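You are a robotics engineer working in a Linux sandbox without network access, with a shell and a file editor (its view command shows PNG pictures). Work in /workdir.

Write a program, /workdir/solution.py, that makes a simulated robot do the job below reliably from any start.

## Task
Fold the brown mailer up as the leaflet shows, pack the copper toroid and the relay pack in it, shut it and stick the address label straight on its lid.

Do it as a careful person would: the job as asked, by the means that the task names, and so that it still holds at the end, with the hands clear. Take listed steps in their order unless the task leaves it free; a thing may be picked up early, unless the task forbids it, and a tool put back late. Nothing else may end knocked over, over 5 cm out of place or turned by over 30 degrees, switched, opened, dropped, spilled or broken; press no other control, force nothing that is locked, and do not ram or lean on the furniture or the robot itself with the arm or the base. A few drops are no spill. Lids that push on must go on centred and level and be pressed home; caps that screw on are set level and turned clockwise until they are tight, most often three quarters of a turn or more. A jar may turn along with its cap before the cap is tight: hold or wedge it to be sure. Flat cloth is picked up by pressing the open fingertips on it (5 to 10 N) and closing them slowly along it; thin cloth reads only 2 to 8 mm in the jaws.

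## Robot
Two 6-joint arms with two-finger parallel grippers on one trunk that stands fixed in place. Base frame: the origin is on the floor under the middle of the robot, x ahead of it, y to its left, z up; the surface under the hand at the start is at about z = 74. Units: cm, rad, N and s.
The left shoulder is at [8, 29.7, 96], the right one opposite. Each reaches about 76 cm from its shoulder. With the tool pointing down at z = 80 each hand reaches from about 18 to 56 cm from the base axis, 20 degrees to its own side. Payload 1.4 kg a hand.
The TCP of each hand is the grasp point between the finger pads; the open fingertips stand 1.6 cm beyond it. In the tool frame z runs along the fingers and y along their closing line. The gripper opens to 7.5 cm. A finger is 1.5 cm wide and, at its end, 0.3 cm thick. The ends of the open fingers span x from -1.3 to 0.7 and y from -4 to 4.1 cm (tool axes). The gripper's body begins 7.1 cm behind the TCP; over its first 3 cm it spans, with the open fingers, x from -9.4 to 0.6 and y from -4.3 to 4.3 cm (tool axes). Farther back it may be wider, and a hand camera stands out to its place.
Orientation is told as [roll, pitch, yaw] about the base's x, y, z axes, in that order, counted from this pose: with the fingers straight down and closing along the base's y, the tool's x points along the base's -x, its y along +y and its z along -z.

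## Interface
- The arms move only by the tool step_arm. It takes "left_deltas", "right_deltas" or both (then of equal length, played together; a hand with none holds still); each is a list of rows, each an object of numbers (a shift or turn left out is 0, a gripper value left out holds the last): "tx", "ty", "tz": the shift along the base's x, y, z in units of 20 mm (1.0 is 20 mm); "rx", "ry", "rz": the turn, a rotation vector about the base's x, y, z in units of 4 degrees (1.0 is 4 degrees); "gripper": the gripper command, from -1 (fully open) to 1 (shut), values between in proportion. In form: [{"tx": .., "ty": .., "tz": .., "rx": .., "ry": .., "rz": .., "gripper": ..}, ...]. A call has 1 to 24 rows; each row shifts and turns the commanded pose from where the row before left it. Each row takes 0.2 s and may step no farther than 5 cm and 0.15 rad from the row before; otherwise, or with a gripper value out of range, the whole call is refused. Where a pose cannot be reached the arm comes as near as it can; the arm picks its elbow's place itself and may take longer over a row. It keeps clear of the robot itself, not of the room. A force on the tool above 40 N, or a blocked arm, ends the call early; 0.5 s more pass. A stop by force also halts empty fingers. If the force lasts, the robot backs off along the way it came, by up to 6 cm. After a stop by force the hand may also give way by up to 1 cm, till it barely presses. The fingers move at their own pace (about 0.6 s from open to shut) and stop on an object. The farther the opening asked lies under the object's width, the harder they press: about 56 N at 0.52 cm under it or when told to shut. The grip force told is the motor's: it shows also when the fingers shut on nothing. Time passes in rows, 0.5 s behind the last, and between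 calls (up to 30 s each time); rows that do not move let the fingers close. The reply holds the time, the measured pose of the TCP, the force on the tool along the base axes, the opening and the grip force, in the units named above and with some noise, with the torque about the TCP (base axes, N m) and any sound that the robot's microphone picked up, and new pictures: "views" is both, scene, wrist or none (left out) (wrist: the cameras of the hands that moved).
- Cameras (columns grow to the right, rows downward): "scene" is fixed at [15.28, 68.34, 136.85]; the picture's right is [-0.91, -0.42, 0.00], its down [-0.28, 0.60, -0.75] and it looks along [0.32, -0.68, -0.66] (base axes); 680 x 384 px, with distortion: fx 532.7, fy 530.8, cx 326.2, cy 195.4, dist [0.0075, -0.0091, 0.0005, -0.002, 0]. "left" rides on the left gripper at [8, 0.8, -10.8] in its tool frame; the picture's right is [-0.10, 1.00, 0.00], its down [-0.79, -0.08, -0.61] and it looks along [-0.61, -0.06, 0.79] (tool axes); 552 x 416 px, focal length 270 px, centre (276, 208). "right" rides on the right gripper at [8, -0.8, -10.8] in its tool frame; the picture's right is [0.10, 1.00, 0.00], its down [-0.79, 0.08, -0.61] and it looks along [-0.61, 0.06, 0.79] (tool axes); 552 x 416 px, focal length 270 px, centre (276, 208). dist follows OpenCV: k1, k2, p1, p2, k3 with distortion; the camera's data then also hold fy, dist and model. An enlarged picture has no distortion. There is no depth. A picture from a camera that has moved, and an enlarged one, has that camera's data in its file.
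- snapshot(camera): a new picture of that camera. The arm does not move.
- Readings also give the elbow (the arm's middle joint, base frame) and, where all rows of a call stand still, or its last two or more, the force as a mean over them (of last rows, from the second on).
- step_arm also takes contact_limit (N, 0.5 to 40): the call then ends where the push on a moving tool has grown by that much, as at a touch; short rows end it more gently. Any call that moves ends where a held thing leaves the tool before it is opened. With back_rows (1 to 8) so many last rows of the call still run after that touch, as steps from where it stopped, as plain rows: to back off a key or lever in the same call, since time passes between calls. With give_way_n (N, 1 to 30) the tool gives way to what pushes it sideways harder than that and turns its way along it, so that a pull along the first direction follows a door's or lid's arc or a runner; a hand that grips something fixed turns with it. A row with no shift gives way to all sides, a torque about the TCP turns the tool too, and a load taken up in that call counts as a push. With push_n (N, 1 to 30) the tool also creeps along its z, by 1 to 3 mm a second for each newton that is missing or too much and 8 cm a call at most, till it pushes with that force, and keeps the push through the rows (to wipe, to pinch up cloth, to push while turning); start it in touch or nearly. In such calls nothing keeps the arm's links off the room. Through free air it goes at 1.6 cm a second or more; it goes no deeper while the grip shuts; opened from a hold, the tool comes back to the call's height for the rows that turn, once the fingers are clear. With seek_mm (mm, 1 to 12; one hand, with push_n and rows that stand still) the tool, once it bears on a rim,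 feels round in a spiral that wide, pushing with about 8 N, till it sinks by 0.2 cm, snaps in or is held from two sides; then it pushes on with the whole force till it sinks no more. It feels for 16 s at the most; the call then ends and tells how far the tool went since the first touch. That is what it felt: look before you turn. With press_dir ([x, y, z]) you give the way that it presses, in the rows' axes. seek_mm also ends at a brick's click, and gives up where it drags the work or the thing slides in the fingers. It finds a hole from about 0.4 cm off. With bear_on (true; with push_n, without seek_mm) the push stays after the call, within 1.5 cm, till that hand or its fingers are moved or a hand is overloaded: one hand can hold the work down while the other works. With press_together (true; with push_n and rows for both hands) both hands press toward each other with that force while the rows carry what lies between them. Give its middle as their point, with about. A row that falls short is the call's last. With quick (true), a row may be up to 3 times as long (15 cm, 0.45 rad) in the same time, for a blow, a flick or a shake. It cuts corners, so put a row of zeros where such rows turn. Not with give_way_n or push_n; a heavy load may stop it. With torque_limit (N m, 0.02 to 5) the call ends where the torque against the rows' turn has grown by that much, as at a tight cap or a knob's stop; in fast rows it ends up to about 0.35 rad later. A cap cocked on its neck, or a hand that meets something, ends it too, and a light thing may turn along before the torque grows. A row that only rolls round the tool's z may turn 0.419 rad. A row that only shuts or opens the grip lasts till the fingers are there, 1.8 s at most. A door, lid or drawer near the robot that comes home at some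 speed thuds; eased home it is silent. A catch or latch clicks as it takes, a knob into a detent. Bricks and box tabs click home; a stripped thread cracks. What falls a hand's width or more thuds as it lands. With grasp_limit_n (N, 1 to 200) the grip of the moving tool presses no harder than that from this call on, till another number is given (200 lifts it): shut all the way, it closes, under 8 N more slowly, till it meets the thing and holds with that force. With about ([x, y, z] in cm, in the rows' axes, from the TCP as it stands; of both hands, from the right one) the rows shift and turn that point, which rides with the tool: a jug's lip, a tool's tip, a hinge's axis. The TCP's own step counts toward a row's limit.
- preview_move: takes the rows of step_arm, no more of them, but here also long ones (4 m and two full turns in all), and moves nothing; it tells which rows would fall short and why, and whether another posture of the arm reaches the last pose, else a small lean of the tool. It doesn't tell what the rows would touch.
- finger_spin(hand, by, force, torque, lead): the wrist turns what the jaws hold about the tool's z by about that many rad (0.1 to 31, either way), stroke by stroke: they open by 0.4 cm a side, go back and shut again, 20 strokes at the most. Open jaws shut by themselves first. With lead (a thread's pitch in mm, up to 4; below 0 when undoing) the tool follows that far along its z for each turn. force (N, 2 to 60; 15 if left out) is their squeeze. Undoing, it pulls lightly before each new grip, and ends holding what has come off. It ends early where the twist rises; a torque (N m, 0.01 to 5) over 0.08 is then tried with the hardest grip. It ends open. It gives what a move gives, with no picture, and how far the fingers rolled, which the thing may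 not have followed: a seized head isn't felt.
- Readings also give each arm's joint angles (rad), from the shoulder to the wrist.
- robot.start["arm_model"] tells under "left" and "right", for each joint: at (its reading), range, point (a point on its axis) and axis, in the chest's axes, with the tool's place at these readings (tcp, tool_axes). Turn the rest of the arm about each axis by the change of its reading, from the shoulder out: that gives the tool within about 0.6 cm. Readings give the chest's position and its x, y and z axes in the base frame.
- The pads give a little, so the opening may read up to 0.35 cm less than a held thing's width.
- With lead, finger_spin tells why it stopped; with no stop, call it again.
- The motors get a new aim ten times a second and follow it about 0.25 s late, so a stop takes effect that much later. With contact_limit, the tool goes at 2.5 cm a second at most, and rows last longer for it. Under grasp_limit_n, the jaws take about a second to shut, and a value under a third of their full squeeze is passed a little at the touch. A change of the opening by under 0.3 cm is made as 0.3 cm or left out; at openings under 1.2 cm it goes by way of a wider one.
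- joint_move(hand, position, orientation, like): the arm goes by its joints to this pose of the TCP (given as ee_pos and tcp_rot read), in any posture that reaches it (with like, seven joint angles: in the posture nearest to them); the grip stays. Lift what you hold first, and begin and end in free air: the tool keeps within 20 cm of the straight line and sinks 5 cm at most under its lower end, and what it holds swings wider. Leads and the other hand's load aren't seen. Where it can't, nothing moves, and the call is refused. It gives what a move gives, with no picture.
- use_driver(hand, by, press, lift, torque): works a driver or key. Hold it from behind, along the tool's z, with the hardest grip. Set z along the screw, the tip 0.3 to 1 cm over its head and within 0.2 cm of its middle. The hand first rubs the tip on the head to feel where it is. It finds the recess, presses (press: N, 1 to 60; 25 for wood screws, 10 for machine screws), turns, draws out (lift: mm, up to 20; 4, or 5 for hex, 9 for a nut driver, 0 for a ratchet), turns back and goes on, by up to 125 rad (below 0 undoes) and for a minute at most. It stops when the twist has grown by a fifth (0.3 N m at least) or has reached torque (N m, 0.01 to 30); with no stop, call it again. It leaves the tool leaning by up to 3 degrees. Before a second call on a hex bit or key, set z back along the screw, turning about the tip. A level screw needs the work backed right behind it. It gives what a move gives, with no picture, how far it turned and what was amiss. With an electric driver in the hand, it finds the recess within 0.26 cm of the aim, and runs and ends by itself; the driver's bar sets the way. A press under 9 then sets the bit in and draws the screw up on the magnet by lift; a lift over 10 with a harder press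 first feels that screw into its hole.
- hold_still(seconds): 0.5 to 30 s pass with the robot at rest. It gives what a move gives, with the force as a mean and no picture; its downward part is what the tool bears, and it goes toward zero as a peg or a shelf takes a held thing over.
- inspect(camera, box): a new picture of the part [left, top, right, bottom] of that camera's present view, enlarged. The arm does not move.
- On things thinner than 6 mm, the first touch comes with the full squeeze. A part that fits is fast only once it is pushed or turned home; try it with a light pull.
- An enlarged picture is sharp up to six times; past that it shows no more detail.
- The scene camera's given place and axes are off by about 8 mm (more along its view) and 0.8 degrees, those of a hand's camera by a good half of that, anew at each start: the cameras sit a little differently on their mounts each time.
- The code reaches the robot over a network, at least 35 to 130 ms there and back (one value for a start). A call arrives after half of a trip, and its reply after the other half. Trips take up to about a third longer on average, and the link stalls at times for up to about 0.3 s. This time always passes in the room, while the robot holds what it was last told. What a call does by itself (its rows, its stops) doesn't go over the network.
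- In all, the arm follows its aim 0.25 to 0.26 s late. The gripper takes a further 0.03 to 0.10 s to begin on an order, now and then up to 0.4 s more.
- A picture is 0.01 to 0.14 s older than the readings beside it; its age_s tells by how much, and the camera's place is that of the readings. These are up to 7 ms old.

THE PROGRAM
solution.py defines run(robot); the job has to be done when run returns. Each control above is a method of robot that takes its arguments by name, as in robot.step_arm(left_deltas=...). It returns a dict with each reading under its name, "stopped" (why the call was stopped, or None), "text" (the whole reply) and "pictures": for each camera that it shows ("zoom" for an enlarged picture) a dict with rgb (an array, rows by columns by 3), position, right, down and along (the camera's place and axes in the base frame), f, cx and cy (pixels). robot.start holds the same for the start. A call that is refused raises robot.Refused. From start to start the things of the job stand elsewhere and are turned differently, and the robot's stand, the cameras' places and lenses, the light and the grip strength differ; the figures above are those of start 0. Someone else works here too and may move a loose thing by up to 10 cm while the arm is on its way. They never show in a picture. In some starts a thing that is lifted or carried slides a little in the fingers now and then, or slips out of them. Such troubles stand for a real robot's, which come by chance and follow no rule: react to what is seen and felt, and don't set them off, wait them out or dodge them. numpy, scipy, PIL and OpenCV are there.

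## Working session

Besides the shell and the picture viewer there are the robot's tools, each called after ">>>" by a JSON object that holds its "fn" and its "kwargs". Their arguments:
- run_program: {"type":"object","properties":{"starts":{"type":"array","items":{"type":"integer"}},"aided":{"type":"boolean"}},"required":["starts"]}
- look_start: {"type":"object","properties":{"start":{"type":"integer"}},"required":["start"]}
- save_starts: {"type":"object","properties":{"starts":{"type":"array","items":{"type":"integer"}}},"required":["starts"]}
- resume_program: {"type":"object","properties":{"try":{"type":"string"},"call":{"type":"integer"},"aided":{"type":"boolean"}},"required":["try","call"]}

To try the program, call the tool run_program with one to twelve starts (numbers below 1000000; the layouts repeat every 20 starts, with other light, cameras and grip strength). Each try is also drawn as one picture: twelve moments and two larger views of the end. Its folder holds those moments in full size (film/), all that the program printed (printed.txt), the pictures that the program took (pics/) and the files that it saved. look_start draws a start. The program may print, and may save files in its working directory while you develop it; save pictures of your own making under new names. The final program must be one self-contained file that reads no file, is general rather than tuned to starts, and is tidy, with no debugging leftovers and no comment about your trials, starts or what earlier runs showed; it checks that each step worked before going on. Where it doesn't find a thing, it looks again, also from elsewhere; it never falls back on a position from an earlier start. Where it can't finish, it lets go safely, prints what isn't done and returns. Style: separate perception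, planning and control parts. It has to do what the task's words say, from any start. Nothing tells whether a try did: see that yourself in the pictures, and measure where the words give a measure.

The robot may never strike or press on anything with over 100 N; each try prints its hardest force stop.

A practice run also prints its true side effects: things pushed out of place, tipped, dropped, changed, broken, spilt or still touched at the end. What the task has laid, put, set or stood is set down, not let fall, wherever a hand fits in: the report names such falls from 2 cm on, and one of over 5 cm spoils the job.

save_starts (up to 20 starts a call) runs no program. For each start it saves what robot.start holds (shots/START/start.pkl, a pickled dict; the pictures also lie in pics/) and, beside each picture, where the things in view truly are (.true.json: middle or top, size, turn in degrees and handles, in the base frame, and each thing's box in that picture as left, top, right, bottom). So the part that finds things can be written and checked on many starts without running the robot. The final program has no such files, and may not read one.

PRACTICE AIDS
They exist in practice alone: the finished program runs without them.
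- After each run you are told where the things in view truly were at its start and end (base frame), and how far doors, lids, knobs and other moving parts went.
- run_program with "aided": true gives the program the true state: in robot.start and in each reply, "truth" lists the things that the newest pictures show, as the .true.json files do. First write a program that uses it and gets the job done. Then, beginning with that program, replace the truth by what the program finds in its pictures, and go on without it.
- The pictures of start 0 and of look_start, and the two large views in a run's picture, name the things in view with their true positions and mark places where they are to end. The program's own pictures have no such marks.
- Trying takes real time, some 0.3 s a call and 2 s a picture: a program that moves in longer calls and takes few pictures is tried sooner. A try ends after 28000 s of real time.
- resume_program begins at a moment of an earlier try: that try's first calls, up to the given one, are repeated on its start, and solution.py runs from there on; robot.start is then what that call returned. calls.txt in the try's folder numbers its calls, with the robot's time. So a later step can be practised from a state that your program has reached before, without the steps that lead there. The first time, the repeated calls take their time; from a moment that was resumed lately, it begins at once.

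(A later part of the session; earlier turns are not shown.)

>>> {"fn": "run_program", "kwargs": {"starts": [121,62,123,125,127,49,131,72,134,76,137,79], "aided": true}}

```text
start 121: the program ran to its end; ended at 112 s after 71 calls; force stops 0; side effects: order label is still touched; picture: runs/138_start121/film.png
truly, at the start (base frame, cm): brown mailer middle [36.0, -9.8, 74.1], turned 124.0 degrees; copper toroid middle [37.2, 8.5, 74.8], turned -155.0 degrees; brown mailer inside top [35.7, -10.0, 74.3], turned 124.0 degrees; relay pack middle [46.8, 29.0, 74.8], turned 97.0 degrees; address label middle [36.9, -48.6, 81.6], turned -89.0 degrees; brown mailer left back ear middle [36.0, -22.5, 74.1], turned to 0.0 degrees (shut 90.0, open 0.0); brown mailer left lid wing middle [29.5, -26.0, 74.1], turned to 0.0 degrees (shut 90.0, open 0.0); brown mailer left outer wall middle [42.6, -19.4, 74.1], turned to -0.0 degrees (shut 90.0, open 0.0); brown mailer left wall top middle [44.4, -22.0, 74.1], turned to -0.0 degrees (shut 90.0, open 0.0); brown mailer left inner wall middle [46.1, -24.5, 74.1], turned to -0.0 degrees (shut 90.0, open 0.0); brown mailer back wall middle [30.0, -13.9, 74.1], turned to -0.0 degrees (shut 90.0, open 0.0); brown mailer lid middle [24.0, -18.0, 74.1], turned to -0.0 degrees (shut 90.0, open 0.0); brown mailer right inner wall middle [26.0, 4.9, 74.1], turned to 0.0 degrees (shut 90.0, open 0.0); brown mailer right front ear middle [36.1, 2.9, 74.1], turned to -0.0 degrees (shut 90.0, open 0.0); brown mailer right wall top middle [27.7, 2.4, 74.1], turned to -0.0 degrees (shut 90.0, open 0.0); brown mailer right outer wall middle [29.5, -0.2, 74.1], turned to -0.0 degrees (shut 90.0, open 0.0)
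truly, at the end (base frame, cm): brown mailer middle [36.0, -9.6, 74.1], turned 125.0 degrees; copper toroid middle [37.2, 8.5, 74.8], turned -155.0 degrees; brown mailer inside top [35.7, -9.8, 74.3], turned 125.0 degrees; relay pack middle [46.8, 29.0, 74.8], turned 97.0 degrees; address label middle [36.4, -9.0, 74.4], turned -38.0 degrees; brown mailer back wall middle [29.9, -13.8, 74.1], turned to 0.0 degrees (shut 90.0, open 0.0); brown mailer front wall middle [42.0, -5.4, 74.1], turned to 0.1 degrees (shut 90.0, open 0.0); brown mailer lid middle [24.0, -17.9, 74.2], turned to -0.0 degrees (shut 90.0, open 0.0); brown mailer right outer wall middle [29.3, 0.0, 74.2], turned to 0.3 degrees (shut 90.0, open 0.0); brown mailer left back ear middle [36.0, -22.3, 74.2], turned to 0.0 degrees (shut 90.0, open 0.0); brown mailer right front ear middle [35.9, 3.1, 74.2], turned to 0.3 degrees (shut 90.0, open 0.0); brown mailer left lid wing middle [29.6, -25.8, 74.2], turned to 0.0 degrees (shut 90.0, open 0.0); brown mailer right back ear middle [24.1, -5.1, 74.2], turned to 0.3 degrees (shut 90.0, open 0.0); brown mailer right wall top middle [27.6, 2.5, 74.2], turned to -0.0 degrees (shut 90.0, open 0.0); brown mailer right lid wing middle [18.5, -9.9, 74.2], turned to 0.2 degrees (shut 90.0, open 0.0); brown mailer left outer wall middle [42.6, -19.2, 74.2], turned to 0.2 degrees (shut 90.0, open 0.0)
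truly, parts that move: brown mailer left back ear turns from 90 (shut) to 0 (open) degrees: 0 at the start, 0 to 0 on the way, 0 at the end; brown mailer left lid wing turns from 90 (shut) to 0 (open) degrees: 0 at the start, 0 to 0 on the way, 0 at the end; brown mailer left outer wall turns from 90 (shut) to 0 (open) degrees: -0 at the start, -0 to 0.2 on the way, 0.2 at the end; brown mailer left wall top turns from 90 (shut) to 0 (open) degrees: -0 at the start, -0 to -0 on the way, 0 at the end; brown mailer left inner wall turns from 90 (shut) to 0 (open) degrees: -0 at the start, -0 to -0 on the way, -0 at the end; brown mailer back wall turns from 90 (shut) to 0 (open) degrees: -0 at the start, -0 to -0 on the way, 0 at the end; brown mailer lid turns from 90 (shut) to 0 (open) degrees: -0 at the start, -0 to -0 on the way, -0 at the end; brown mailer right inner wall turns from 90 (shut) to 0 (open) degrees: 0 at the start, 0 to 0 on the way, 0 at the end

start 62: the program ran to its end; ended at 106 s after 74 calls; force stops 0; side effects: none; picture: runs/138_start62/film.png
truly, at the start (base frame, cm): brown mailer middle [45.6, 7.0, 74.1], turned 89.0 degrees; copper toroid middle [28.5, 27.8, 74.8], turned -85.0 degrees; brown mailer inside top [45.2, 7.0, 74.3], turned 89.0 degrees; relay pack middle [51.6, 34.6, 74.8], turned 172.0 degrees; address label middle [26.8, -36.8, 81.6], turned -93.0 degrees; brown mailer left lid wing middle [30.9, -2.4, 74.1], turned to 0.0 degrees (shut 90.0, open 0.0); brown mailer left back ear middle [38.2, -3.3, 74.1], turned to 0.0 degrees (shut 90.0, open 0.0); brown mailer tuck flap middle [24.2, 7.5, 74.1], turned to -0.0 degrees (shut 90.0, open 0.0); brown mailer lid middle [31.0, 7.3, 74.1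], turned to -0.0 degrees (shut 90.0, open 0.0); brown mailer back wall middle [38.2, 7.2, 74.1], turned to -0.0 degrees (shut 90.0, open 0.0); brown mailer right lid wing middle [31.3, 17.0, 74.1], turned to 0.0 degrees (shut 90.0, open 0.0); brown mailer left outer wall middle [45.4, -4.6, 74.1], turned to -0.0 degrees (shut 90.0, open 0.0); brown mailer left wall top middle [45.3, -7.8, 74.1], turned to -0.0 degrees (shut 90.0, open 0.0); brown mailer right back ear middle [38.6, 17.6, 74.1], turned to 0.0 degrees (shut 90.0, open 0.0); brown mailer left inner wall middle [45.2, -10.8, 74.1], turned to -0.0 degrees (shut 90.0, open 0.0); brown mailer right wall top middle [45.9, 21.8, 74.1], turned to -0.0 degrees (shut 90.0, open 0.0)
truly, at the end (base frame, cm): brown mailer middle [45.6, 7.0, 74.1], turned 89.0 degrees; copper toroid middle [28.5, 27.8, 74.8], turned -85.0 degrees; brown mailer inside top [45.2, 7.0, 74.3], turned 89.0 degrees; relay pack middle [51.6, 34.6, 74.8], turned 172.0 degrees; address label middle [26.3, -37.4, 81.5], turned -91.0 degrees; brown mailer back wall middle [38.2, 7.2, 74.1], turned to -0.0 degrees (shut 90.0, open 0.0); brown mailer front wall middle [52.9, 6.9, 74.1], turned to 0.0 degrees (shut 90.0, open 0.0); brown mailer left back ear middle [38.2, -3.3, 74.1], turned to 0.0 degrees (shut 90.0, open 0.0); brown mailer left outer wall middle [45.4, -4.6, 74.1], turned to -0.0 degrees (shut 90.0, open 0.0); brown mailer right back ear middle [38.6, 17.6, 74.1], turned to 0.0 degrees (shut 90.0, open 0.0); brown mailer lid middle [31.0, 7.3, 74.1], turned to -0.0 degrees (shut 90.0, open 0.0); brown mailer right outer wall middle [45.8, 18.7, 74.1], turned to -0.0 degrees (shut 90.0, open 0.0); brown mailer left front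 ear middle [52.6, -3.6, 74.1], turned to -0.0 degrees (shut 90.0, open 0.0); brown mailer left wall top middle [45.3, -7.8, 74.1], turned to -0.0 degrees (shut 90.0, open 0.0); brown mailer right front ear middle [53.0, 17.3, 74.1], turned to -0.0 degrees (shut 90.0, open 0.0); brown mailer left lid wing middle [30.9, -2.4, 74.1], turned to 0.0 degrees (shut 90.0, open 0.0)
truly, parts that move: brown mailer left lid wing turns from 90 (shut) to 0 (open) degrees: 0 at the start, 0 to 0 on the way, 0 at the end; brown mailer left back ear turns from 90 (shut) to 0 (open) degrees: 0 at the start, 0 to 0 on the way, 0 at the end; brown mailer tuck flap turns from 90 (shut) to 0 (open) degrees: -0 at the start, -0 to -0 on the way, -0 at the end; brown mailer lid turns from 90 (shut) to 0 (open) degrees: -0 at the start, -0 to -0 on the way, -0 at the end; brown mailer back wall turns from 90 (shut) to 0 (open) degrees: -0 at the start, -0 to -0 on the way, -0 at the end; brown mailer right lid wing turns from 90 (shut) to 0 (open) degrees: 0 at the start, 0 to 0 on the way, 0 at the end; brown mailer left outer wall turns from 90 (shut) to 0 (open) degrees: -0 at the start, -0 to -0 on the way, -0 at the end; brown mailer left wall top turns from 90 (shut) to 0 (open) degrees: -0 at the start, -0 to -0 on the way, -0 at the end

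start 123: the program ran to its end; ended at 124 s after 81 calls; force stops 0; side effects: none; picture: runs/138_start123/film.png
truly, at the start (base frame, cm): brown mailer middle [33.1, -7.2, 74.1], turned -93.0 degrees; copper toroid middle [49.9, 7.8, 74.8], turned 71.0 degrees; brown mailer inside top [33.5, -7.2, 74.3], turned -93.0 degrees; relay pack middle [60.4, 19.8, 74.8], turned -178.0 degrees; address label middle [42.9, -42.1, 81.6], turned -123.0 degrees; brown mailer right wall top middle [32.4, -22.0, 74.1], turned to -0.0 degrees (shut 90.0, open 0.0); brown mailer right outer wall middle [32.5, -18.9, 74.1], turned to -0.0 degrees (shut 90.0, open 0.0); brown mailer right inner wall middle [32.2, -25.0, 74.1], turned to 0.0 degrees (shut 90.0, open 0.0); brown mailer right back ear middle [39.8, -18.0, 74.1], turned to 0.0 degrees (shut 90.0, open 0.0); brown mailer right front ear middle [25.4, -17.3, 74.1], turned to -0.0 degrees (shut 90.0, open 0.0); brown mailer right lid wing middle [47.1, -17.7, 74.1], turned to 0.0 degrees (shut 90.0, open 0.0); brown mailer back wall middle [40.5, -7.6, 74.1], turned to -0.0 degrees (shut 90.0, open 0.0); brown mailer front wall middle [25.8, -6.8, 74.1], turned to -0.0 degrees (shut 90.0, open 0.0); brown mailer lid middle [47.7, -8.0, 74.1], turned to -0.0 degrees (shut 90.0, open 0.0); label feeder middle [47.6, -45.3, 77.7], turned -123.0 degrees; brown mailer tuck flap middle [54.5, -8.3, 74.1], turned to -0.0 degrees (shut 90.0, open 0.0)
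truly, at the end (base frame, cm): brown mailer middle [33.1, -6.9, 74.2], turned -93.0 degrees; copper toroid middle [49.9, 7.8, 74.8], turned 71.0 degrees; brown mailer inside top [33.5, -7.0, 74.3], turned -93.0 degrees; relay pack middle [60.4, 19.8, 74.8], turned -178.0 degrees; address label middle [47.7, -7.7, 74.4], turned -91.0 degrees; brown mailer left lid wing middle [48.2, 1.9, 74.2], turned to 0.6 degrees (shut 90.0, open 0.0); brown mailer lid middle [47.6, -7.8, 74.1], turned to 0.0 degrees (shut 90.0, open 0.0); brown mailer left back ear middle [40.9, 3.1, 74.2], turned to 0.6 degrees (shut 90.0, open 0.0); brown mailer back wall middle [40.5, -7.4, 74.1], turned to -0.0 degrees (shut 90.0, open 0.0); brown mailer tuck flap middle [54.4, -8.2, 74.2], turned to 0.2 degrees (shut 90.0, open 0.0); brown mailer left outer wall middle [33.8, 4.7, 74.2], turned to 0.7 degrees (shut 90.0, open 0.0); brown mailer right lid wing middle [47.1, -17.5, 74.2], turned to 0.1 degrees (shut 90.0, open 0.0); brown mailer left wall top middle [34.0, 7.8, 74.2], turned to 0.0 degrees (shut 90.0, open 0.0); brown mailer right inner wall middle [32.1, -24.7, 74.2], turned to -0.0 degrees (shut 90.0, open 0.0); brown mailer left inner wall middle [34.1, 10.9, 74.3], turned to 0.0 degrees (shut 90.0, open 0.0); brown mailer right wall top middle [32.3, -21.7, 74.2], turned to -0.0 degrees (shut 90.0, open 0.0)
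truly, parts that move: brown mailer right wall top turns from 90 (shut) to 0 (open) degrees: -0 at the start, -0 to -0 on the way, -0 at the end; brown mailer right outer wall turns from 90 (shut) to 0 (open) degrees: -0 at the start, -0 to -0 on the way, 0 at the end; brown mailer right inner wall turns from 90 (shut) to 0 (open) degrees: 0 at the start, 0 to 0 on the way, -0 at the end; brown mailer right back ear turns from 90 (shut) to 0 (open) degrees: 0 at the start, 0 to 0 on the way, 0 at the end; brown mailer right front ear turns from 90 (shut) to 0 (open) degrees: -0 at the start, -0 to -0 on the way, -0 at the end; brown mailer right lid wing turns from 90 (shut) to 0 (open) degrees: 0 at the start, 0 to 0.1 on the way, 0.1 at the end; brown mailer back wall turns from 90 (shut) to 0 (open) degrees: -0 at the start, -0 to -0 on the way, -0 at the end; brown mailer front wall turns from 90 (shut) to 0 (open) degrees: -0 at the start, -0 to -0 on the way, -0 at the end

start 125: the program ran to its end; ended at 123 s after 79 calls; force stops 0; side effects: none; picture: runs/138_start125/film.png
truly, at the start (base frame, cm): brown mailer middle [42.9, 6.6, 74.1], turned -85.0 degrees; copper toroid middle [46.2, 35.8, 74.8], turned 150.0 degrees; brown mailer inside top [43.3, 6.7, 74.3], turned -85.0 degrees; relay pack middle [58.9, 34.9, 74.8], turned 101.0 degrees; address label middle [47.5, -33.1, 81.6], turned -98.0 degrees; brown mailer left wall top middle [41.5, 21.3, 74.1], turned to -0.0 degrees (shut 90.0, open 0.0); brown mailer left inner wall middle [41.2, 24.4, 74.1], turned to -0.0 degrees (shut 90.0, open 0.0); brown mailer left front ear middle [34.8, 16.3, 74.1], turned to -0.0 degrees (shut 90.0, open 0.0); brown mailer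 left outer wall middle [41.8, 18.2, 74.1], turned to -0.0 degrees (shut 90.0, open 0.0); brown mailer right front ear middle [36.8, -4.5, 74.1], turned to -0.0 degrees (shut 90.0, open 0.0); brown mailer left back ear middle [49.1, 17.7, 74.1], turned to 0.0 degrees (shut 90.0, open 0.0); brown mailer front wall middle [35.6, 5.9, 74.1], turned to 0.0 degrees (shut 90.0, open 0.0); brown mailer right outer wall middle [44.0, -5.0, 74.1], turned to -0.0 degrees (shut 90.0, open 0.0); brown mailer right wall top middle [44.3, -8.1, 74.1], turned to -0.0 degrees (shut 90.0, open 0.0); brown mailer right inner wall middle [44.6, -11.1, 74.1], turned to -0.0 degrees (shut 90.0, open 0.0); brown mailer back wall middle [50.3, 7.3, 74.1], turned to -0.0 degrees (shut 90.0, open 0.0)
truly, at the end (base frame, cm): brown mailer middle [42.9, 6.6, 74.2], turned -85.0 degrees; copper toroid middle [46.2, 35.8, 74.8], turned 150.0 degrees; brown mailer inside top [43.3, 6.7, 74.3], turned -85.0 degrees; relay pack middle [58.9, 34.9, 74.8], turned 101.0 degrees; address label middle [57.1, 9.4, 74.3], turned -89.0 degrees; brown mailer left lid wing middle [56.5, 17.7, 74.2], turned to 0.1 degrees (shut 90.0, open 0.0); brown mailer lid middle [57.4, 8.0, 74.1], turned to 0.0 degrees (shut 90.0, open 0.0); brown mailer left back ear middle [49.1, 17.7, 74.2], turned to 0.1 degrees (shut 90.0, open 0.0); brown mailer back wall middle [50.3, 7.3, 74.2], turned to -0.0 degrees (shut 90.0, open 0.0); brown mailer tuck flap middle [64.2, 8.6, 74.2], turned to 0.1 degrees (shut 90.0, open 0.0); brown mailer left outer wall middle [41.8, 18.2, 74.2], turned to 0.0 degrees (shut 90.0, open 0.0); brown mailer left wall top middle [41.5, 21.3, 74.2], turned to -0.0 degrees (shut 90.0, open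 0.0); brown mailer right lid wing middle [58.3, -1.7, 74.2], turned to 0.0 degrees (shut 90.0, open 0.0); brown mailer left inner wall middle [41.2, 24.4, 74.2], turned to -0.0 degrees (shut 90.0, open 0.0); brown mailer right back ear middle [51.1, -3.1, 74.2], turned to 0.0 degrees (shut 90.0, open 0.0); brown mailer left front ear middle [34.8, 16.3, 74.2], turned to -0.0 degrees (shut 90.0, open 0.0)
truly, parts that move: brown mailer left wall top turns from 90 (shut) to 0 (open) degrees: -0 at the start, -0 to -0 on the way, -0 at the end; brown mailer left inner wall turns from 90 (shut) to 0 (open) degrees: -0 at the start, -0 to -0 on the way, -0 at the end; brown mailer left front ear turns from 90 (shut) to 0 (open) degrees: -0 at the start, -0 to -0 on the way, -0 at the end; brown mailer left outer wall turns from 90 (shut) to 0 (open) degrees: -0 at the start, -0 to -0 on the way, 0 at the end; brown mailer right front ear turns from 90 (shut) to 0 (open) degrees: -0 at the start, -0 to -0 on the way, -0 at the end; brown mailer left back ear turns from 90 (shut) to 0 (open) degrees: 0 at the start, 0 to 0.1 on the way, 0.1 at the end; brown mailer front wall turns from 90 (shut) to 0 (open) degrees: 0 at the start, 0 to 0 on the way, -0 at the end; brown mailer right outer wall turns from 90 (shut) to 0 (open) degrees: -0 at the start, -0 to -0 on the way, -0 at the end

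start 127: the program ran to its end; ended at 120 s after 78 calls; force stops 0; side effects: order label is still touched; picture: runs/138_start127/film.png
truly, at the start (base frame, cm): brown mailer middle [36.9, -14.9, 74.1], turned 33.0 degrees; copper toroid middle [31.6, 25.6, 74.8], turned -70.0 degrees; brown mailer inside top [36.7, -14.6, 74.3], turned 33.0 degrees; relay pack middle [42.2, 24.0, 74.8], turned -156.0 degrees; address label middle [40.9, -35.9, 81.6], turned -113.0 degrees; brown mailer left back ear middle [24.3, -14.6, 74.1], turned to 0.0 degrees (shut 90.0, open 0.0); brown mailer left outer wall middle [27.2, -21.3, 74.1], turned to -0.0 degrees (shut 90.0, open 0.0); brown mailer back wall middle [32.9, -8.8, 74.1], turned to -0.0 degrees (shut 90.0, open 0.0); brown mailer tuck flap middle [25.3, 3.0, 74.1], turned to -0.0 degrees (shut 90.0, open 0.0); brown mailer left wall top middle [24.5, -23.0, 74.1], turned to -0.0 degrees (shut 90.0, open 0.0); brown mailer left lid wing middle [20.9, -8.0, 74.1], turned to 0.0 degrees (shut 90.0, open 0.0); brown mailer lid middle [29.0, -2.7, 74.1], turned to -0.0 degrees (shut 90.0, open 0.0); brown mailer left front ear middle [32.1, -26.7, 74.1], turned to -0.0 degrees (shut 90.0, open 0.0); brown mailer left inner wall middle [22.0, -24.6, 74.1], turned to -0.0 degrees (shut 90.0, open 0.0); brown mailer right lid wing middle [37.2, 2.5, 74.1], turned to 0.0 degrees (shut 90.0, open 0.0); brown mailer front wall middle [40.9, -21.1, 74.1], turned to 0.0 degrees (shut 90.0, open 0.0)
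truly, at the end (base frame, cm): brown mailer middle [37.1, -15.0, 74.2], turned 33.0 degrees; copper toroid middle [31.6, 25.6, 74.8], turned -70.0 degrees; brown mailer inside top [36.9, -14.7, 74.3], turned 33.0 degrees; relay pack middle [42.2, 24.0, 74.8], turned -156.0 degrees; address label middle [37.4, -15.3, 75.0], turned -96.0 degrees; brown mailer back wall middle [33.1, -8.8, 74.2], turned to -0.1 degrees (shut 90.0, open 0.0); brown mailer front wall middle [41.1, -21.2, 74.2], turned to 0.4 degrees (shut 90.0, open 0.0); brown mailer right outer wall middle [46.9, -8.8, 74.2], turned to 0.0 degrees (shut 90.0, open 0.0); brown mailer right back ear middle [42.0, -3.4, 74.2], turned to 0.0 degrees (shut 90.0, open 0.0); brown mailer left outer wall middle [27.3, -21.3, 74.2], turned to 0.1 degrees (shut 90.0, open 0.0); brown mailer left back ear middle [24.4, -14.6, 74.2], turned to 0.0 degrees (shut 90.0, open 0.0); brown mailer left front ear middle [32.2, -26.7, 74.2], turned to 0.0 degrees (shut 90.0, open 0.0); brown mailer right front ear middle [49.8, -15.5, 74.2], turned to 0.0 degrees (shut 90.0, open 0.0); brown mailer right wall top middle [49.6, -7.1, 74.2], turned to -0.0 degrees (shut 90.0, open 0.0); brown mailer left wall top middle [24.7, -23.0, 74.2], turned to -0.0 degrees (shut 90.0, open 0.0); brown mailer lid middle [29.3, -2.8, 74.1], turned to 0.1 degrees (shut 90.0, open 0.0)
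truly, parts that move: brown mailer left back ear turns from 90 (shut) to 0 (open) degrees: 0 at the start, 0 to 0 on the way, 0 at the end; brown mailer left outer wall turns from 90 (shut) to 0 (open) degrees: -0 at the start, -0 to 0.1 on the way, 0.1 at the end; brown mailer back wall turns from 90 (shut) to 0 (open) degrees: -0 at the start, -0.1 to -0 on the way, -0.1 at the end; brown mailer tuck flap turns from 90 (shut) to 0 (open) degrees: -0 at the start, -0 to -0 on the way, -0 at the end; brown mailer left wall top turns from 90 (shut) to 0 (open) degrees: -0 at the start, -0 to -0 on the way, -0 at the end; brown mailer left lid wing turns from 90 (shut) to 0 (open) degrees: 0 at the start, 0 to 0 on the way, 0 at the end; brown mailer lid turns from 90 (shut) to 0 (open) degrees: -0 at the start, -0 to 0.1 on the way, 0.1 at the end; brown mailer left front ear turns from 90 (shut) to 0 (open) degrees: -0 at the start, -0 to -0 on the way, 0 at the end

start 49: the program ran to its end; ended at 152 s after 111 calls; force stops 0; side effects: none; picture: runs/138_start49/film.png
truly, at the start (base frame, cm): brown mailer middle [26.3, -1.3, 74.1], turned -97.0 degrees; copper toroid middle [36.2, 23.3, 74.8], turned -121.0 degrees; brown mailer inside top [26.7, -1.3, 74.3], turned -97.0 degrees; relay pack middle [35.5, 34.2, 74.8], turned 17.0 degrees; address label middle [42.4, -36.0, 81.6], turned -95.0 degrees; brown mailer right outer wall middle [24.9, -12.9, 74.1], turned to -0.0 degrees (shut 90.0, open 0.0); brown mailer left wall top middle [28.0, 13.4, 74.1], turned to -0.0 degrees (shut 90.0, open 0.0); brown mailer left inner wall middle [28.4, 16.4, 74.1], turned to -0.0 degrees (shut 90.0, open 0.0); brown mailer left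 outer wall middle [27.7, 10.3, 74.1], turned to -0.0 degrees (shut 90.0, open 0.0); brown mailer right back ear middle [32.2, -12.5, 74.1], turned to 0.0 degrees (shut 90.0, open 0.0); brown mailer right wall top middle [24.5, -16.0, 74.1], turned to -0.0 degrees (shut 90.0, open 0.0); brown mailer right front ear middle [17.9, -10.8, 74.1], turned to -0.0 degrees (shut 90.0, open 0.0); brown mailer left back ear middle [34.7, 8.2, 74.1], turned to 0.0 degrees (shut 90.0, open 0.0); brown mailer back wall middle [33.6, -2.2, 74.1], turned to -0.0 degrees (shut 90.0, open 0.0); brown mailer front wall middle [19.0, -0.4, 74.1], turned to 0.0 degrees (shut 90.0, open 0.0); brown mailer right inner wall middle [24.2, -19.0, 74.1], turned to -0.0 degrees (shut 90.0, open 0.0)
truly, at the end (base frame, cm): brown mailer middle [26.5, -1.2, 74.2], turned -96.0 degrees; copper toroid middle [36.2, 23.3, 74.8], turned -121.0 degrees; brown mailer inside top [26.9, -1.3, 74.3], turned -96.0 degrees; relay pack middle [35.5, 34.2, 74.8], turned 17.0 degrees; address label middle [41.5, -3.4, 74.3], turned -69.0 degrees; brown mailer lid middle [40.9, -2.9, 74.1], turned to 0.0 degrees (shut 90.0, open 0.0); brown mailer left lid wing middle [42.0, 6.8, 74.2], turned to 0.2 degrees (shut 90.0, open 0.0); brown mailer back wall middle [33.8, -2.1, 74.2], turned to -0.0 degrees (shut 90.0, open 0.0); brown mailer left back ear middle [34.8, 8.3, 74.2], turned to 0.1 degrees (shut 90.0, open 0.0); brown mailer tuck flap middle [47.7, -3.6, 74.2], turned to 0.1 degrees (shut 90.0, open 0.0); brown mailer right lid wing middle [39.8, -12.5, 74.2], turned to 0.0 degrees (shut 90.0, open 0.0); brown mailer left outer wall middle [27.8, 10.3, 74.2], turned to 0.0 degrees (shut 90.0,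 open 0.0); brown mailer right back ear middle [32.5, -12.4, 74.2], turned to 0.0 degrees (shut 90.0, open 0.0); label feeder middle [47.3, -36.5, 77.7], turned -97.0 degrees; brown mailer left wall top middle [28.1, 13.4, 74.2], turned to -0.0 degrees (shut 90.0, open 0.0); brown mailer left inner wall middle [28.5, 16.5, 74.2], turned to -0.0 degrees (shut 90.0, open 0.0)
truly, parts that move: brown mailer right outer wall turns from 90 (shut) to 0 (open) degrees: -0 at the start, -0 to -0 on the way, -0 at the end; brown mailer left wall top turns from 90 (shut) to 0 (open) degrees: -0 at the start, -0 to -0 on the way, -0 at the end; brown mailer left inner wall turns from 90 (shut) to 0 (open) degrees: -0 at the start, -0 to -0 on the way, -0 at the end; brown mailer left outer wall turns from 90 (shut) to 0 (open) degrees: -0 at the start, -0 to -0 on the way, 0 at the end; brown mailer right back ear turns from 90 (shut) to 0 (open) degrees: 0 at the start, 0 to 0 on the way, 0 at the end; brown mailer right wall top turns from 90 (shut) to 0 (open) degrees: -0 at the start, -0 to -0 on the way, 0 at the end; brown mailer right front ear turns from 90 (shut) to 0 (open) degrees: -0 at the start, -0 to -0 on the way, -0 at the end; brown mailer left back ear turns from 90 (shut) to 0 (open) degrees: 0 at the start, 0 to 0.1 on the way, 0.1 at the end

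start 131: the program ran to its end; ended at 77 s after 51 calls; force stops 0; side effects: none; picture: runs/138_start131/film.png
truly, at the start (base frame, cm): brown mailer middle [21.6, 0.2, 74.1], turned -94.0 degrees; copper toroid middle [52.8, 14.5, 74.8], turned -104.0 degrees; brown mailer inside top [22.0, 0.2, 74.3], turned -94.0 degrees; relay pack middle [43.4, 32.5, 74.8], turned -103.0 degrees; address label middle [43.9, -39.9, 81.6], turned -58.0 degrees; brown mailer left lid wing middle [36.8, 8.7, 74.1], turned to 0.0 degrees (shut 90.0, open 0.0); brown mailer left back ear middle [29.6, 10.0, 74.1], turned to 0.0 degrees (shut 90.0, open 0.0); brown mailer right lid wing middle [35.4, -10.6, 74.1], turned to 0.0 degrees (shut 90.0, open 0.0); brown mailer right back ear middle [28.0, -10.8, 74.1], turned to 0.0 degrees (shut 90.0, open 0.0); brown mailer left inner wall middle [23.0, 18.0, 74.1], turned to -0.0 degrees (shut 90.0, open 0.0); brown mailer left wall top middle [22.8, 14.9, 74.1], turned to -0.0 degrees (shut 90.0, open 0.0); brown mailer left outer wall middle [22.5, 11.8, 74.1], turned to -0.0 degrees (shut 90.0, open 0.0); brown mailer right outer wall middle [20.7, -11.4, 74.1], turned to -0.0 degrees (shut 90.0, open 0.0); brown mailer right wall top middle [20.5, -14.6, 74.1], turned to -0.0 degrees (shut 90.0, open 0.0); brown mailer lid middle [36.1, -0.9, 74.1], turned to -0.0 degrees (shut 90.0, open 0.0); brown mailer back wall middle [29.0, -0.4, 74.1], turned to -0.0 degrees (shut 90.0, open 0.0)
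truly, at the end (base frame, cm): brown mailer middle [21.6, 0.2, 74.1], turned -94.0 degrees; copper toroid middle [52.8, 14.5, 74.8], turned -104.0 degrees; brown mailer inside top [22.0, 0.2, 74.3], turned -94.0 degrees; relay pack middle [43.4, 32.5, 74.8], turned -103.0 degrees; address label middle [43.9, -39.9, 81.6], turned -58.0 degrees; label feeder middle [48.8, -36.9, 77.7], turned -58.0 degrees; brown mailer left inner wall middle [23.0, 18.0, 74.1], turned to -0.0 degrees (shut 90.0, open 0.0); brown mailer left wall top middle [22.8, 14.9, 74.1], turned to -0.0 degrees (shut 90.0, open 0.0); brown mailer left back ear middle [29.6, 10.0, 74.1], turned to 0.0 degrees (shut 90.0, open 0.0); brown mailer left lid wing middle [36.8, 8.7, 74.1], turned to 0.0 degrees (shut 90.0, open 0.0); brown mailer left outer wall middle [22.5, 11.8, 74.1], turned to -0.0 degrees (shut 90.0, open 0.0); brown mailer right inner wall middle [20.3, -17.6, 74.1], turned to -0.0 degrees (shut 90.0, open 0.0); brown mailer right lid wing middle [35.4, -10.6, 74.1], turned to 0.0 degrees (shut 90.0, open 0.0); brown mailer right wall top middle [20.5, -14.6, 74.1], turned to -0.0 degrees (shut 90.0, open 0.0); brown mailer right back ear middle [28.0, -10.8, 74.1], turned to 0.0 degrees (shut 90.0, open 0.0); brown mailer left front ear middle [15.3, 11.1, 74.1], turned to -0.0 degrees (shut 90.0, open 0.0)
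truly, parts that move: brown mailer left lid wing turns from 90 (shut) to 0 (open) degrees: 0 at the start, 0 to 0 on the way, 0 at the end; brown mailer left back ear turns from 90 (shut) to 0 (open) degrees: 0 at the start, 0 to 0 on the way, 0 at the end; brown mailer right lid wing turns from 90 (shut) to 0 (open) degrees: 0 at the start, 0 to 0 on the way, 0 at the end; brown mailer right back ear turns from 90 (shut) to 0 (open) degrees: 0 at the start, 0 to 0 on the way, 0 at the end; brown mailer left inner wall turns from 90 (shut) to 0 (open) degrees: -0 at the start, -0 to -0 on the way, -0 at the end; brown mailer left wall top turns from 90 (shut) to 0 (open) degrees: -0 at the start, -0 to -0 on the way, -0 at the end; brown mailer left outer wall turns from 90 (shut) to 0 (open) degrees: -0 at the start, -0 to -0 on the way, -0 at the end; brown mailer right outer wall turns from 90 (shut) to 0 (open) degrees: -0 at the start, -0 to -0 on the way, -0 at the end

start 72: the program ran to its end; ended at 122 s after 82 calls; force stops 0; side effects: none; picture: runs/138_start72/film.png
truly, at the start (base frame, cm): brown mailer middle [23.6, -9.1, 74.1], turned -89.0 degrees; copper toroid middle [41.9, 17.2, 74.8], turned -102.0 degrees; brown mailer inside top [24.0, -9.1, 74.3], turned -89.0 degrees; relay pack middle [50.2, 12.8, 74.8], turned 21.0 degrees; address label middle [32.5, -43.5, 81.6], turned -109.0 degrees; brown mailer left back ear middle [30.6, 1.5, 74.1], turned to 0.0 degrees (shut 90.0, open 0.0); brown mailer left outer wall middle [23.3, 2.5, 74.1], turned to -0.0 degrees (shut 90.0, open 0.0); brown mailer left wall top middle [23.3, 5.6, 74.1], turned to -0.0 degrees (shut 90.0, open 0.0); brown mailer right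 back ear middle [31.1, -19.4, 74.1], turned to 0.0 degrees (shut 90.0, open 0.0); brown mailer left inner wall middle [23.2, 8.7, 74.1], turned to -0.0 degrees (shut 90.0, open 0.0); brown mailer right wall top middle [24.0, -23.9, 74.1], turned to -0.0 degrees (shut 90.0, open 0.0); brown mailer right inner wall middle [24.1, -27.0, 74.1], turned to -0.0 degrees (shut 90.0, open 0.0); brown mailer right outer wall middle [23.9, -20.8, 74.1], turned to -0.0 degrees (shut 90.0, open 0.0); brown mailer right lid wing middle [38.4, -18.5, 74.1], turned to 0.0 degrees (shut 90.0, open 0.0); brown mailer left lid wing middle [37.9, 0.9, 74.1], turned to 0.0 degrees (shut 90.0, open 0.0); brown mailer left front ear middle [16.2, 1.1, 74.1], turned to -0.0 degrees (shut 90.0, open 0.0)
truly, at the end (base frame, cm): brown mailer middle [23.7, -9.1, 74.2], turned -88.0 degrees; brown mailer inside top [24.1, -9.1, 74.3], turned -88.0 degrees; relay pack middle [50.2, 12.8, 74.8], turned 21.0 degrees; address label middle [39.5, -9.4, 74.4], turned -40.0 degrees; brown mailer lid middle [38.2, -8.6, 74.1], turned to 0.0 degrees (shut 90.0, open 0.0); brown mailer back wall middle [31.1, -8.9, 74.2], turned to -0.0 degrees (shut 90.0, open 0.0); brown mailer left lid wing middle [37.9, 1.1, 74.2], turned to 0.2 degrees (shut 90.0, open 0.0); brown mailer left back ear middle [30.5, 1.6, 74.2], turned to 0.1 degrees (shut 90.0, open 0.0); brown mailer tuck flap middle [45.0, -8.4, 74.2], turned to 0.1 degrees (shut 90.0, open 0.0); brown mailer right lid wing middle [38.5, -18.3, 74.2], turned to 0.1 degrees (shut 90.0, open 0.0); brown mailer left outer wall middle [23.3, 2.5, 74.2], turned to 0.0 degrees (shut 90.0, open 0.0); brown mailer right back ear middle [31.2, -19.3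, 74.2], turned to 0.1 degrees (shut 90.0, open 0.0); brown mailer left wall top middle [23.2, 5.7, 74.2], turned to -0.0 degrees (shut 90.0, open 0.0); label feeder middle [37.8, -45.4, 77.7], turned -109.0 degrees; brown mailer left inner wall middle [23.1, 8.7, 74.2], turned to -0.0 degrees (shut 90.0, open 0.0); brown mailer right outer wall middle [24.1, -20.8, 74.2], turned to -0.0 degrees (shut 90.0, open 0.0)
truly, parts that move: brown mailer left back ear turns from 90 (shut) to 0 (open) degrees: 0 at the start, 0 to 0.1 on the way, 0.1 at the end; brown mailer left outer wall turns from 90 (shut) to 0 (open) degrees: -0 at the start, -0 to -0 on the way, 0 at the end; brown mailer left wall top turns from 90 (shut) to 0 (open) degrees: -0 at the start, -0 to -0 on the way, -0 at the end; brown mailer right back ear turns from 90 (shut) to 0 (open) degrees: 0 at the start, 0 to 0.1 on the way, 0.1 at the end; brown mailer left inner wall turns from 90 (shut) to 0 (open) degrees: -0 at the start, -0 to -0 on the way, -0 at the end; brown mailer right wall top turns from 90 (shut) to 0 (open) degrees: -0 at the start, -0 to -0 on the way, -0 at the end; brown mailer right inner wall turns from 90 (shut) to 0 (open) degrees: -0 at the start, -0 to -0 on the way, -0 at the end; brown mailer right outer wall turns from 90 (shut) to 0 (open) degrees: -0 at the start, -0 to -0 on the way, -0 at the end

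start 134: the program ran to its end; ended at 129 s after 82 calls; force stops 0; side effects: none; picture: runs/138_start134/film.png
truly, at the start (base frame, cm): brown mailer middle [38.2, 2.4, 74.1], turned -85.0 degrees; copper toroid middle [48.5, 26.3, 74.8], turned 20.0 degrees; brown mailer inside top [38.6, 2.4, 74.3], turned -85.0 degrees; relay pack middle [32.5, 27.2, 74.8], turned -124.0 degrees; address label middle [57.9, -29.0, 81.6], turned -109.0 degrees; brown mailer right front ear middle [32.0, -8.7, 74.1], turned to -0.0 degrees (shut 90.0, open 0.0); brown mailer right wall top middle [39.5, -12.4, 74.1], turned to -0.0 degrees (shut 90.0, open 0.0); brown mailer right outer wall middle [39.3, -9.2, 74.1], turned to -0.0 degrees (shut 90.0, open 0.0); brown mailer right inner wall middle [39.8, -15.4, 74.1], turned to -0.0 degrees (shut 90.0, open 0.0); brown mailer front wall middle [31.0, 1.7, 74.1], turned to 0.0 degrees (shut 90.0, open 0.0); brown mailer left front ear middle [30.2, 12.1, 74.1], turned to -0.0 degrees (shut 90.0, open 0.0); brown mailer right back ear middle [46.3, -7.4, 74.1], turned to 0.0 degrees (shut 90.0, open 0.0); brown mailer left wall top middle [36.9, 17.1, 74.1], turned to -0.0 degrees (shut 90.0, open 0.0); brown mailer left outer wall middle [37.2, 14.0, 74.1], turned to -0.0 degrees (shut 90.0, open 0.0); brown mailer left inner wall middle [36.7, 20.1, 74.1], turned to -0.0 degrees (shut 90.0, open 0.0); brown mailer back wall middle [45.6, 3.0, 74.1], turned to -0.0 degrees (shut 90.0, open 0.0)
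truly, at the end (base frame, cm): brown mailer middle [38.2, 2.7, 74.2], turned -85.0 degrees; copper toroid middle [48.5, 26.3, 74.8], turned 20.0 degrees; brown mailer inside top [38.6, 2.7, 74.3], turned -85.0 degrees; relay pack middle [32.5, 27.2, 74.8], turned -124.0 degrees; address label middle [52.9, 3.1, 74.3], turned -91.0 degrees; brown mailer left lid wing middle [51.9, 13.6, 74.2], turned to 0.4 degrees (shut 90.0, open 0.0); brown mailer lid middle [52.7, 3.9, 74.2], turned to 0.0 degrees (shut 90.0, open 0.0); brown mailer left back ear middle [44.5, 13.7, 74.2], turned to 0.3 degrees (shut 90.0, open 0.0); brown mailer tuck flap middle [59.5, 4.5, 74.2], turned to 0.2 degrees (shut 90.0, open 0.0); brown mailer back wall middle [45.5, 3.3, 74.2], turned to -0.0 degrees (shut 90.0, open 0.0); brown mailer left outer wall middle [37.2, 14.3, 74.2], turned to 0.4 degrees (shut 90.0, open 0.0); brown mailer right lid wing middle [53.5, -5.7, 74.2], turned to 0.1 degrees (shut 90.0, open 0.0); brown mailer left wall top middle [37.0, 17.4, 74.2], turned to 0.0 degrees (shut 90.0, open 0.0); brown mailer right back ear middle [46.3, -7.1, 74.2], turned to 0.0 degrees (shut 90.0, open 0.0); brown mailer left inner wall middle [36.7, 20.5, 74.2], turned to 0.0 degrees (shut 90.0, open 0.0); leaflet middle [76.5, 9.4, 87.3], turned -102.0 degrees
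truly, parts that move: brown mailer right front ear turns from 90 (shut) to 0 (open) degrees: -0 at the start, -0 to -0 on the way, -0 at the end; brown mailer right wall top turns from 90 (shut) to 0 (open) degrees: -0 at the start, -0.1 to -0 on the way, -0.1 at the end; brown mailer right outer wall turns from 90 (shut) to 0 (open) degrees: -0 at the start, -0 to 0.2 on the way, 0.2 at the end; brown mailer right inner wall turns from 90 (shut) to 0 (open) degrees: -0 at the start, -0 to -0 on the way, -0 at the end; brown mailer front wall turns from 90 (shut) to 0 (open) degrees: 0 at the start, 0 to 0 on the way, 0 at the end; brown mailer left front ear turns from 90 (shut) to 0 (open) degrees: -0 at the start, -0 to -0 on the way, -0 at the end; brown mailer right back ear turns from 90 (shut) to 0 (open) degrees: 0 at the start, 0 to 0 on the way, 0 at the end; brown mailer left wall top turns from 90 (shut) to 0 (open) degrees: -0 at the start, -0 to -0 on the way, 0 at the end

start 76: the program ran to its end; ended at 103 s after 68 calls; force stops 0; side effects: order label is still touched; picture: runs/138_start76/film.png
truly, at the start (base frame, cm): brown mailer middle [23.1, -3.7, 74.1], turned -99.0 degrees; copper toroid middle [50.1, 19.9, 74.8], turned -89.0 degrees; brown mailer inside top [23.5, -3.7, 74.3], turned -99.0 degrees; relay pack middle [45.8, 32.9, 74.8], turned 64.0 degrees; address label middle [26.5, -45.5, 81.6], turned -69.0 degrees; brown mailer right back ear middle [28.7, -15.1, 74.1], turned to 0.0 degrees (shut 90.0, open 0.0); brown mailer right lid wing middle [36.0, -15.5, 74.1], turned to 0.0 degrees (shut 90.0, open 0.0); brown mailer back wall middle [30.4, -4.8, 74.1], turned to -0.0 degrees (shut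 90.0, open 0.0); brown mailer lid middle [37.5, -5.9, 74.1], turned to -0.0 degrees (shut 90.0, open 0.0); brown mailer right outer wall middle [21.4, -15.2, 74.1], turned to -0.0 degrees (shut 90.0, open 0.0); brown mailer right wall top middle [20.9, -18.3, 74.1], turned to -0.0 degrees (shut 90.0, open 0.0); brown mailer left back ear middle [31.8, 5.6, 74.1], turned to 0.0 degrees (shut 90.0, open 0.0); brown mailer left wall top middle [25.4, 10.9, 74.1], turned to -0.0 degrees (shut 90.0, open 0.0); brown mailer left inner wall middle [25.8, 13.9, 74.1], turned to -0.0 degrees (shut 90.0, open 0.0); brown mailer left outer wall middle [24.9, 7.8, 74.1], turned to -0.0 degrees (shut 90.0, open 0.0); brown mailer right inner wall middle [20.4, -21.3, 74.1], turned to -0.0 degrees (shut 90.0, open 0.0)
truly, at the end (base frame, cm): brown mailer middle [23.1, -3.7, 74.1], turned -99.0 degrees; copper toroid middle [50.1, 19.9, 74.8], turned -89.0 degrees; brown mailer inside top [23.5, -3.7, 74.3], turned -99.0 degrees; relay pack middle [45.8, 32.9, 74.8], turned 64.0 degrees; address label middle [38.3, -5.5, 78.4], turned -60.0 degrees; brown mailer lid middle [37.5, -5.9, 74.1], turned to -0.0 degrees (shut 90.0, open 0.0); brown mailer back wall middle [30.4, -4.8, 74.1], turned to -0.0 degrees (shut 90.0, open 0.0); brown mailer tuck flap middle [44.3, -6.9, 74.1], turned to -0.0 degrees (shut 90.0, open 0.0); brown mailer right lid wing middle [36.0, -15.5, 74.1], turned to 0.0 degrees (shut 90.0, open 0.0); brown mailer right back ear middle [28.7, -15.1, 74.1], turned to 0.0 degrees (shut 90.0, open 0.0); brown mailer left lid wing middle [39.0, 3.7, 74.1], turned to 0.0 degrees (shut 90.0, open 0.0); brown mailer left back ear middle [31.8, 5.6, 74.1],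 turned to 0.0 degrees (shut 90.0, open 0.0); brown mailer right outer wall middle [21.4, -15.2, 74.1], turned to -0.0 degrees (shut 90.0, open 0.0); brown mailer left outer wall middle [24.9, 7.8, 74.1], turned to -0.0 degrees (shut 90.0, open 0.0); brown mailer right wall top middle [20.9, -18.3, 74.1], turned to -0.0 degrees (shut 90.0, open 0.0); brown mailer left wall top middle [25.4, 10.9, 74.1], turned to -0.0 degrees (shut 90.0, open 0.0)
truly, parts that move: brown mailer right back ear turns from 90 (shut) to 0 (open) degrees: 0 at the start, 0 to 0 on the way, 0 at the end; brown mailer right lid wing turns from 90 (shut) to 0 (open) degrees: 0 at the start, 0 to 0 on the way, 0 at the end; brown mailer back wall turns from 90 (shut) to 0 (open) degrees: -0 at the start, -0 to -0 on the way, -0 at the end; brown mailer lid turns from 90 (shut) to 0 (open) degrees: -0 at the start, -0 to -0 on the way, -0 at the end; brown mailer right outer wall turns from 90 (shut) to 0 (open) degrees: -0 at the start, -0 to -0 on the way, -0 at the end; brown mailer right wall top turns from 90 (shut) to 0 (open) degrees: -0 at the start, -0 to -0 on the way, -0 at the end; brown mailer left back ear turns from 90 (shut) to 0 (open) degrees: 0 at the start, 0 to 0 on the way, 0 at the end; brown mailer left wall top turns from 90 (shut) to 0 (open) degrees: -0 at the start, -0 to -0 on the way, -0 at the end

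start 137: the program ran to its end; ended at 121 s after 81 calls; force stops 0; side effects: none; picture: runs/138_start137/film.png
truly, at the start (base frame, cm): brown mailer middle [32.1, 3.0, 74.1], turned -99.0 degrees; copper toroid middle [60.8, 12.6, 74.8], turned -39.0 degrees; brown mailer inside top [32.5, 3.0, 74.3], turned -99.0 degrees; relay pack middle [38.3, 34.7, 74.8], turned -48.0 degrees; address label middle [38.1, -37.2, 81.6], turned -107.0 degrees; brown mailer right outer wall middle [30.3, -8.5, 74.1], turned to -0.0 degrees (shut 90.0, open 0.0); brown mailer right wall top middle [29.9, -11.6, 74.1], turned to -0.0 degrees (shut 90.0, open 0.0); brown mailer left inner wall middle [34.8, 20.7, 74.1], turned to -0.0 degrees (shut 90.0, open 0.0); brown mailer left wall top middle [34.3, 17.7, 74.1], turned to -0.0 degrees (shut 90.0, open 0.0); brown mailer right inner wall middle [29.4, -14.6, 74.1], turned to -0.0 degrees (shut 90.0, open 0.0); brown mailer left outer wall middle [33.8, 14.6, 74.1], turned to -0.0 degrees (shut 90.0, open 0.0); brown mailer right back ear middle [37.6, -8.4, 74.1], turned to 0.0 degrees (shut 90.0, open 0.0); brown mailer right front ear middle [23.4, -6.2, 74.1], turned to -0.0 degrees (shut 90.0, open 0.0); brown mailer left front ear middle [26.6, 14.4, 74.1], turned to -0.0 degrees (shut 90.0, open 0.0); brown mailer left back ear middle [40.8, 12.3, 74.1], turned to 0.0 degrees (shut 90.0, open 0.0); brown mailer right lid wing middle [45.0, -8.7, 74.1], turned to 0.0 degrees (shut 90.0, open 0.0)
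truly, at the end (base frame, cm): brown mailer middle [32.1, 3.3, 74.2], turned -99.0 degrees; copper toroid middle [60.8, 12.6, 74.8], turned -39.0 degrees; brown mailer inside top [32.5, 3.2, 74.3], turned -99.0 degrees; relay pack middle [38.3, 34.7, 74.8], turned -48.0 degrees; address label middle [50.8, 1.1, 74.4], turned -38.0 degrees; brown mailer lid middle [46.5, 1.1, 74.2], turned to 0.0 degrees (shut 90.0, open 0.0); brown mailer tuck flap middle [53.3, 0.1, 74.1], turned to 0.0 degrees (shut 90.0, open 0.0); brown mailer left lid wing middle [47.9, 10.7, 74.2], turned to 0.1 degrees (shut 90.0, open 0.0); brown mailer back wall middle [39.4, 2.2, 74.2], turned to -0.0 degrees (shut 90.0, open 0.0); brown mailer left back ear middle [40.8, 12.5, 74.2], turned to 0.2 degrees (shut 90.0, open 0.0); brown mailer right lid wing middle [45.0, -8.5, 74.2], turned to 0.1 degrees (shut 90.0, open 0.0); label feeder middle [43.5, -38.9, 77.7], turned -107.0 degrees; brown mailer right back ear middle [37.7, -8.1, 74.2], turned to 0.0 degrees (shut 90.0, open 0.0); brown mailer left outer wall middle [33.9, 14.8, 74.2], turned to 0.1 degrees (shut 90.0, open 0.0); brown mailer left wall top middle [34.3, 17.9, 74.2], turned to -0.0 degrees (shut 90.0, open 0.0); brown mailer right outer wall middle [30.4, -8.2, 74.2], turned to -0.0 degrees (shut 90.0, open 0.0)
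truly, parts that move: brown mailer right outer wall turns from 90 (shut) to 0 (open) degrees: -0 at the start, -0 to -0 on the way, -0 at the end; brown mailer right wall top turns from 90 (shut) to 0 (open) degrees: -0 at the start, -0 to -0 on the way, -0 at the end; brown mailer left inner wall turns from 90 (shut) to 0 (open) degrees: -0 at the start, -0 to -0 on the way, -0 at the end; brown mailer left wall top turns from 90 (shut) to 0 (open) degrees: -0 at the start, -0 to -0 on the way, -0 at the end; brown mailer right inner wall turns from 90 (shut) to 0 (open) degrees: -0 at the start, -0 to -0 on the way, -0 at the end; brown mailer left outer wall turns from 90 (shut) to 0 (open) degrees: -0 at the start, -0 to 0.1 on the way, 0.1 at the end; brown mailer right back ear turns from 90 (shut) to 0 (open) degrees: 0 at the start, 0 to 0 on the way, 0 at the end; brown mailer right front ear turns from 90 (shut) to 0 (open) degrees: -0 at the start, -0 to -0 on the way, -0 at the end

start 79: the program ran to its end; ended at 143 s after 93 calls; force stops 0; side effects: none; picture: runs/138_start79/film.png
truly, at the start (base frame, cm): brown mailer middle [30.3, -0.6, 74.1], turned -69.0 degrees; copper toroid middle [32.9, 25.7, 74.8], turned -103.0 degrees; brown mailer inside top [30.7, -0.5, 74.3], turned -69.0 degrees; relay pack middle [41.0, 26.3, 74.8], turned -147.0 degrees; address label middle [34.3, -40.2, 81.6], turned -53.0 degrees; brown mailer right outer wall middle [34.5, -11.5, 74.1], turned to -0.0 degrees (shut 90.0, open 0.0); brown mailer right front ear middle [27.3, -12.9, 74.1], turned to -0.0 degrees (shut 90.0, open 0.0); brown mailer right wall top middle [35.6, -14.5, 74.1], turned to -0.0 degrees (shut 90.0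, open 0.0); brown mailer right back ear middle [40.8, -7.9, 74.1], turned to 0.0 degrees (shut 90.0, open 0.0); brown mailer right inner wall middle [36.6, -17.3, 74.1], turned to -0.0 degrees (shut 90.0, open 0.0); brown mailer front wall middle [23.5, -3.2, 74.1], turned to 0.0 degrees (shut 90.0, open 0.0); brown mailer back wall middle [37.2, 2.0, 74.1], turned to -0.0 degrees (shut 90.0, open 0.0); brown mailer right lid wing middle [47.4, -4.6, 74.1], turned to 0.0 degrees (shut 90.0, open 0.0); brown mailer lid middle [44.0, 4.5, 74.1], turned to -0.0 degrees (shut 90.0, open 0.0); brown mailer left inner wall middle [24.0, 16.1, 74.1], turned to -0.0 degrees (shut 90.0, open 0.0); brown mailer left wall top middle [25.1, 13.2, 74.1], turned to -0.0 degrees (shut 90.0, open 0.0)
truly, at the end (base frame, cm): brown mailer middle [30.3, -0.6, 74.2], turned -69.0 degrees; copper toroid middle [32.9, 25.7, 74.8], turned -103.0 degrees; brown mailer inside top [30.7, -0.5, 74.3], turned -69.0 degrees; relay pack middle [41.0, 26.3, 74.8], turned -147.0 degrees; address label middle [42.6, 5.2, 74.3], turned -40.0 degrees; brown mailer lid middle [44.0, 4.5, 74.1], turned to 0.0 degrees (shut 90.0, open 0.0); brown mailer left lid wing middle [40.5, 13.6, 74.2], turned to 0.2 degrees (shut 90.0, open 0.0); brown mailer back wall middle [37.2, 2.0, 74.2], turned to -0.0 degrees (shut 90.0, open 0.0); brown mailer left back ear middle [33.4, 11.7, 74.2], turned to 0.1 degrees (shut 90.0, open 0.0); brown mailer tuck flap middle [50.3, 6.9, 74.2], turned to 0.1 degrees (shut 90.0, open 0.0); label feeder middle [38.8, -36.8, 77.7], turned -53.0 degrees; brown mailer right lid wing middle [47.4, -4.6, 74.2], turned to 0.1 degrees (shut 90.0, open 0.0); brown mailer left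 outer wall middle [26.2, 10.3, 74.2], turned to 0.0 degrees (shut 90.0, open 0.0); brown mailer right back ear middle [40.8, -7.9, 74.2], turned to 0.1 degrees (shut 90.0, open 0.0); brown mailer left wall top middle [25.1, 13.2, 74.2], turned to -0.0 degrees (shut 90.0, open 0.0); brown mailer left inner wall middle [24.0, 16.1, 74.2], turned to -0.0 degrees (shut 90.0, open 0.0)
truly, parts that move: brown mailer right outer wall turns from 90 (shut) to 0 (open) degrees: -0 at the start, -0 to -0 on the way, -0 at the end; brown mailer right front ear turns from 90 (shut) to 0 (open) degrees: -0 at the start, -0 to -0 on the way, -0 at the end; brown mailer right wall top turns from 90 (shut) to 0 (open) degrees: -0 at the start, -0 to -0 on the way, -0 at the end; brown mailer right back ear turns from 90 (shut) to 0 (open) degrees: 0 at the start, 0 to 0.1 on the way, 0.1 at the end; brown mailer right inner wall turns from 90 (shut) to 0 (open) degrees: -0 at the start, -0 to -0 on the way, -0 at the end; brown mailer front wall turns from 90 (shut) to 0 (open) degrees: 0 at the start, 0 to 0 on the way, -0 at the end; brown mailer back wall turns from 90 (shut) to 0 (open) degrees: -0 at the start, -0 to -0 on the way, -0 at the end; brown mailer right lid wing turns from 90 (shut) to 0 (open) degrees: 0 at the start, 0 to 0.1 on the way, 0.1 at the end
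```

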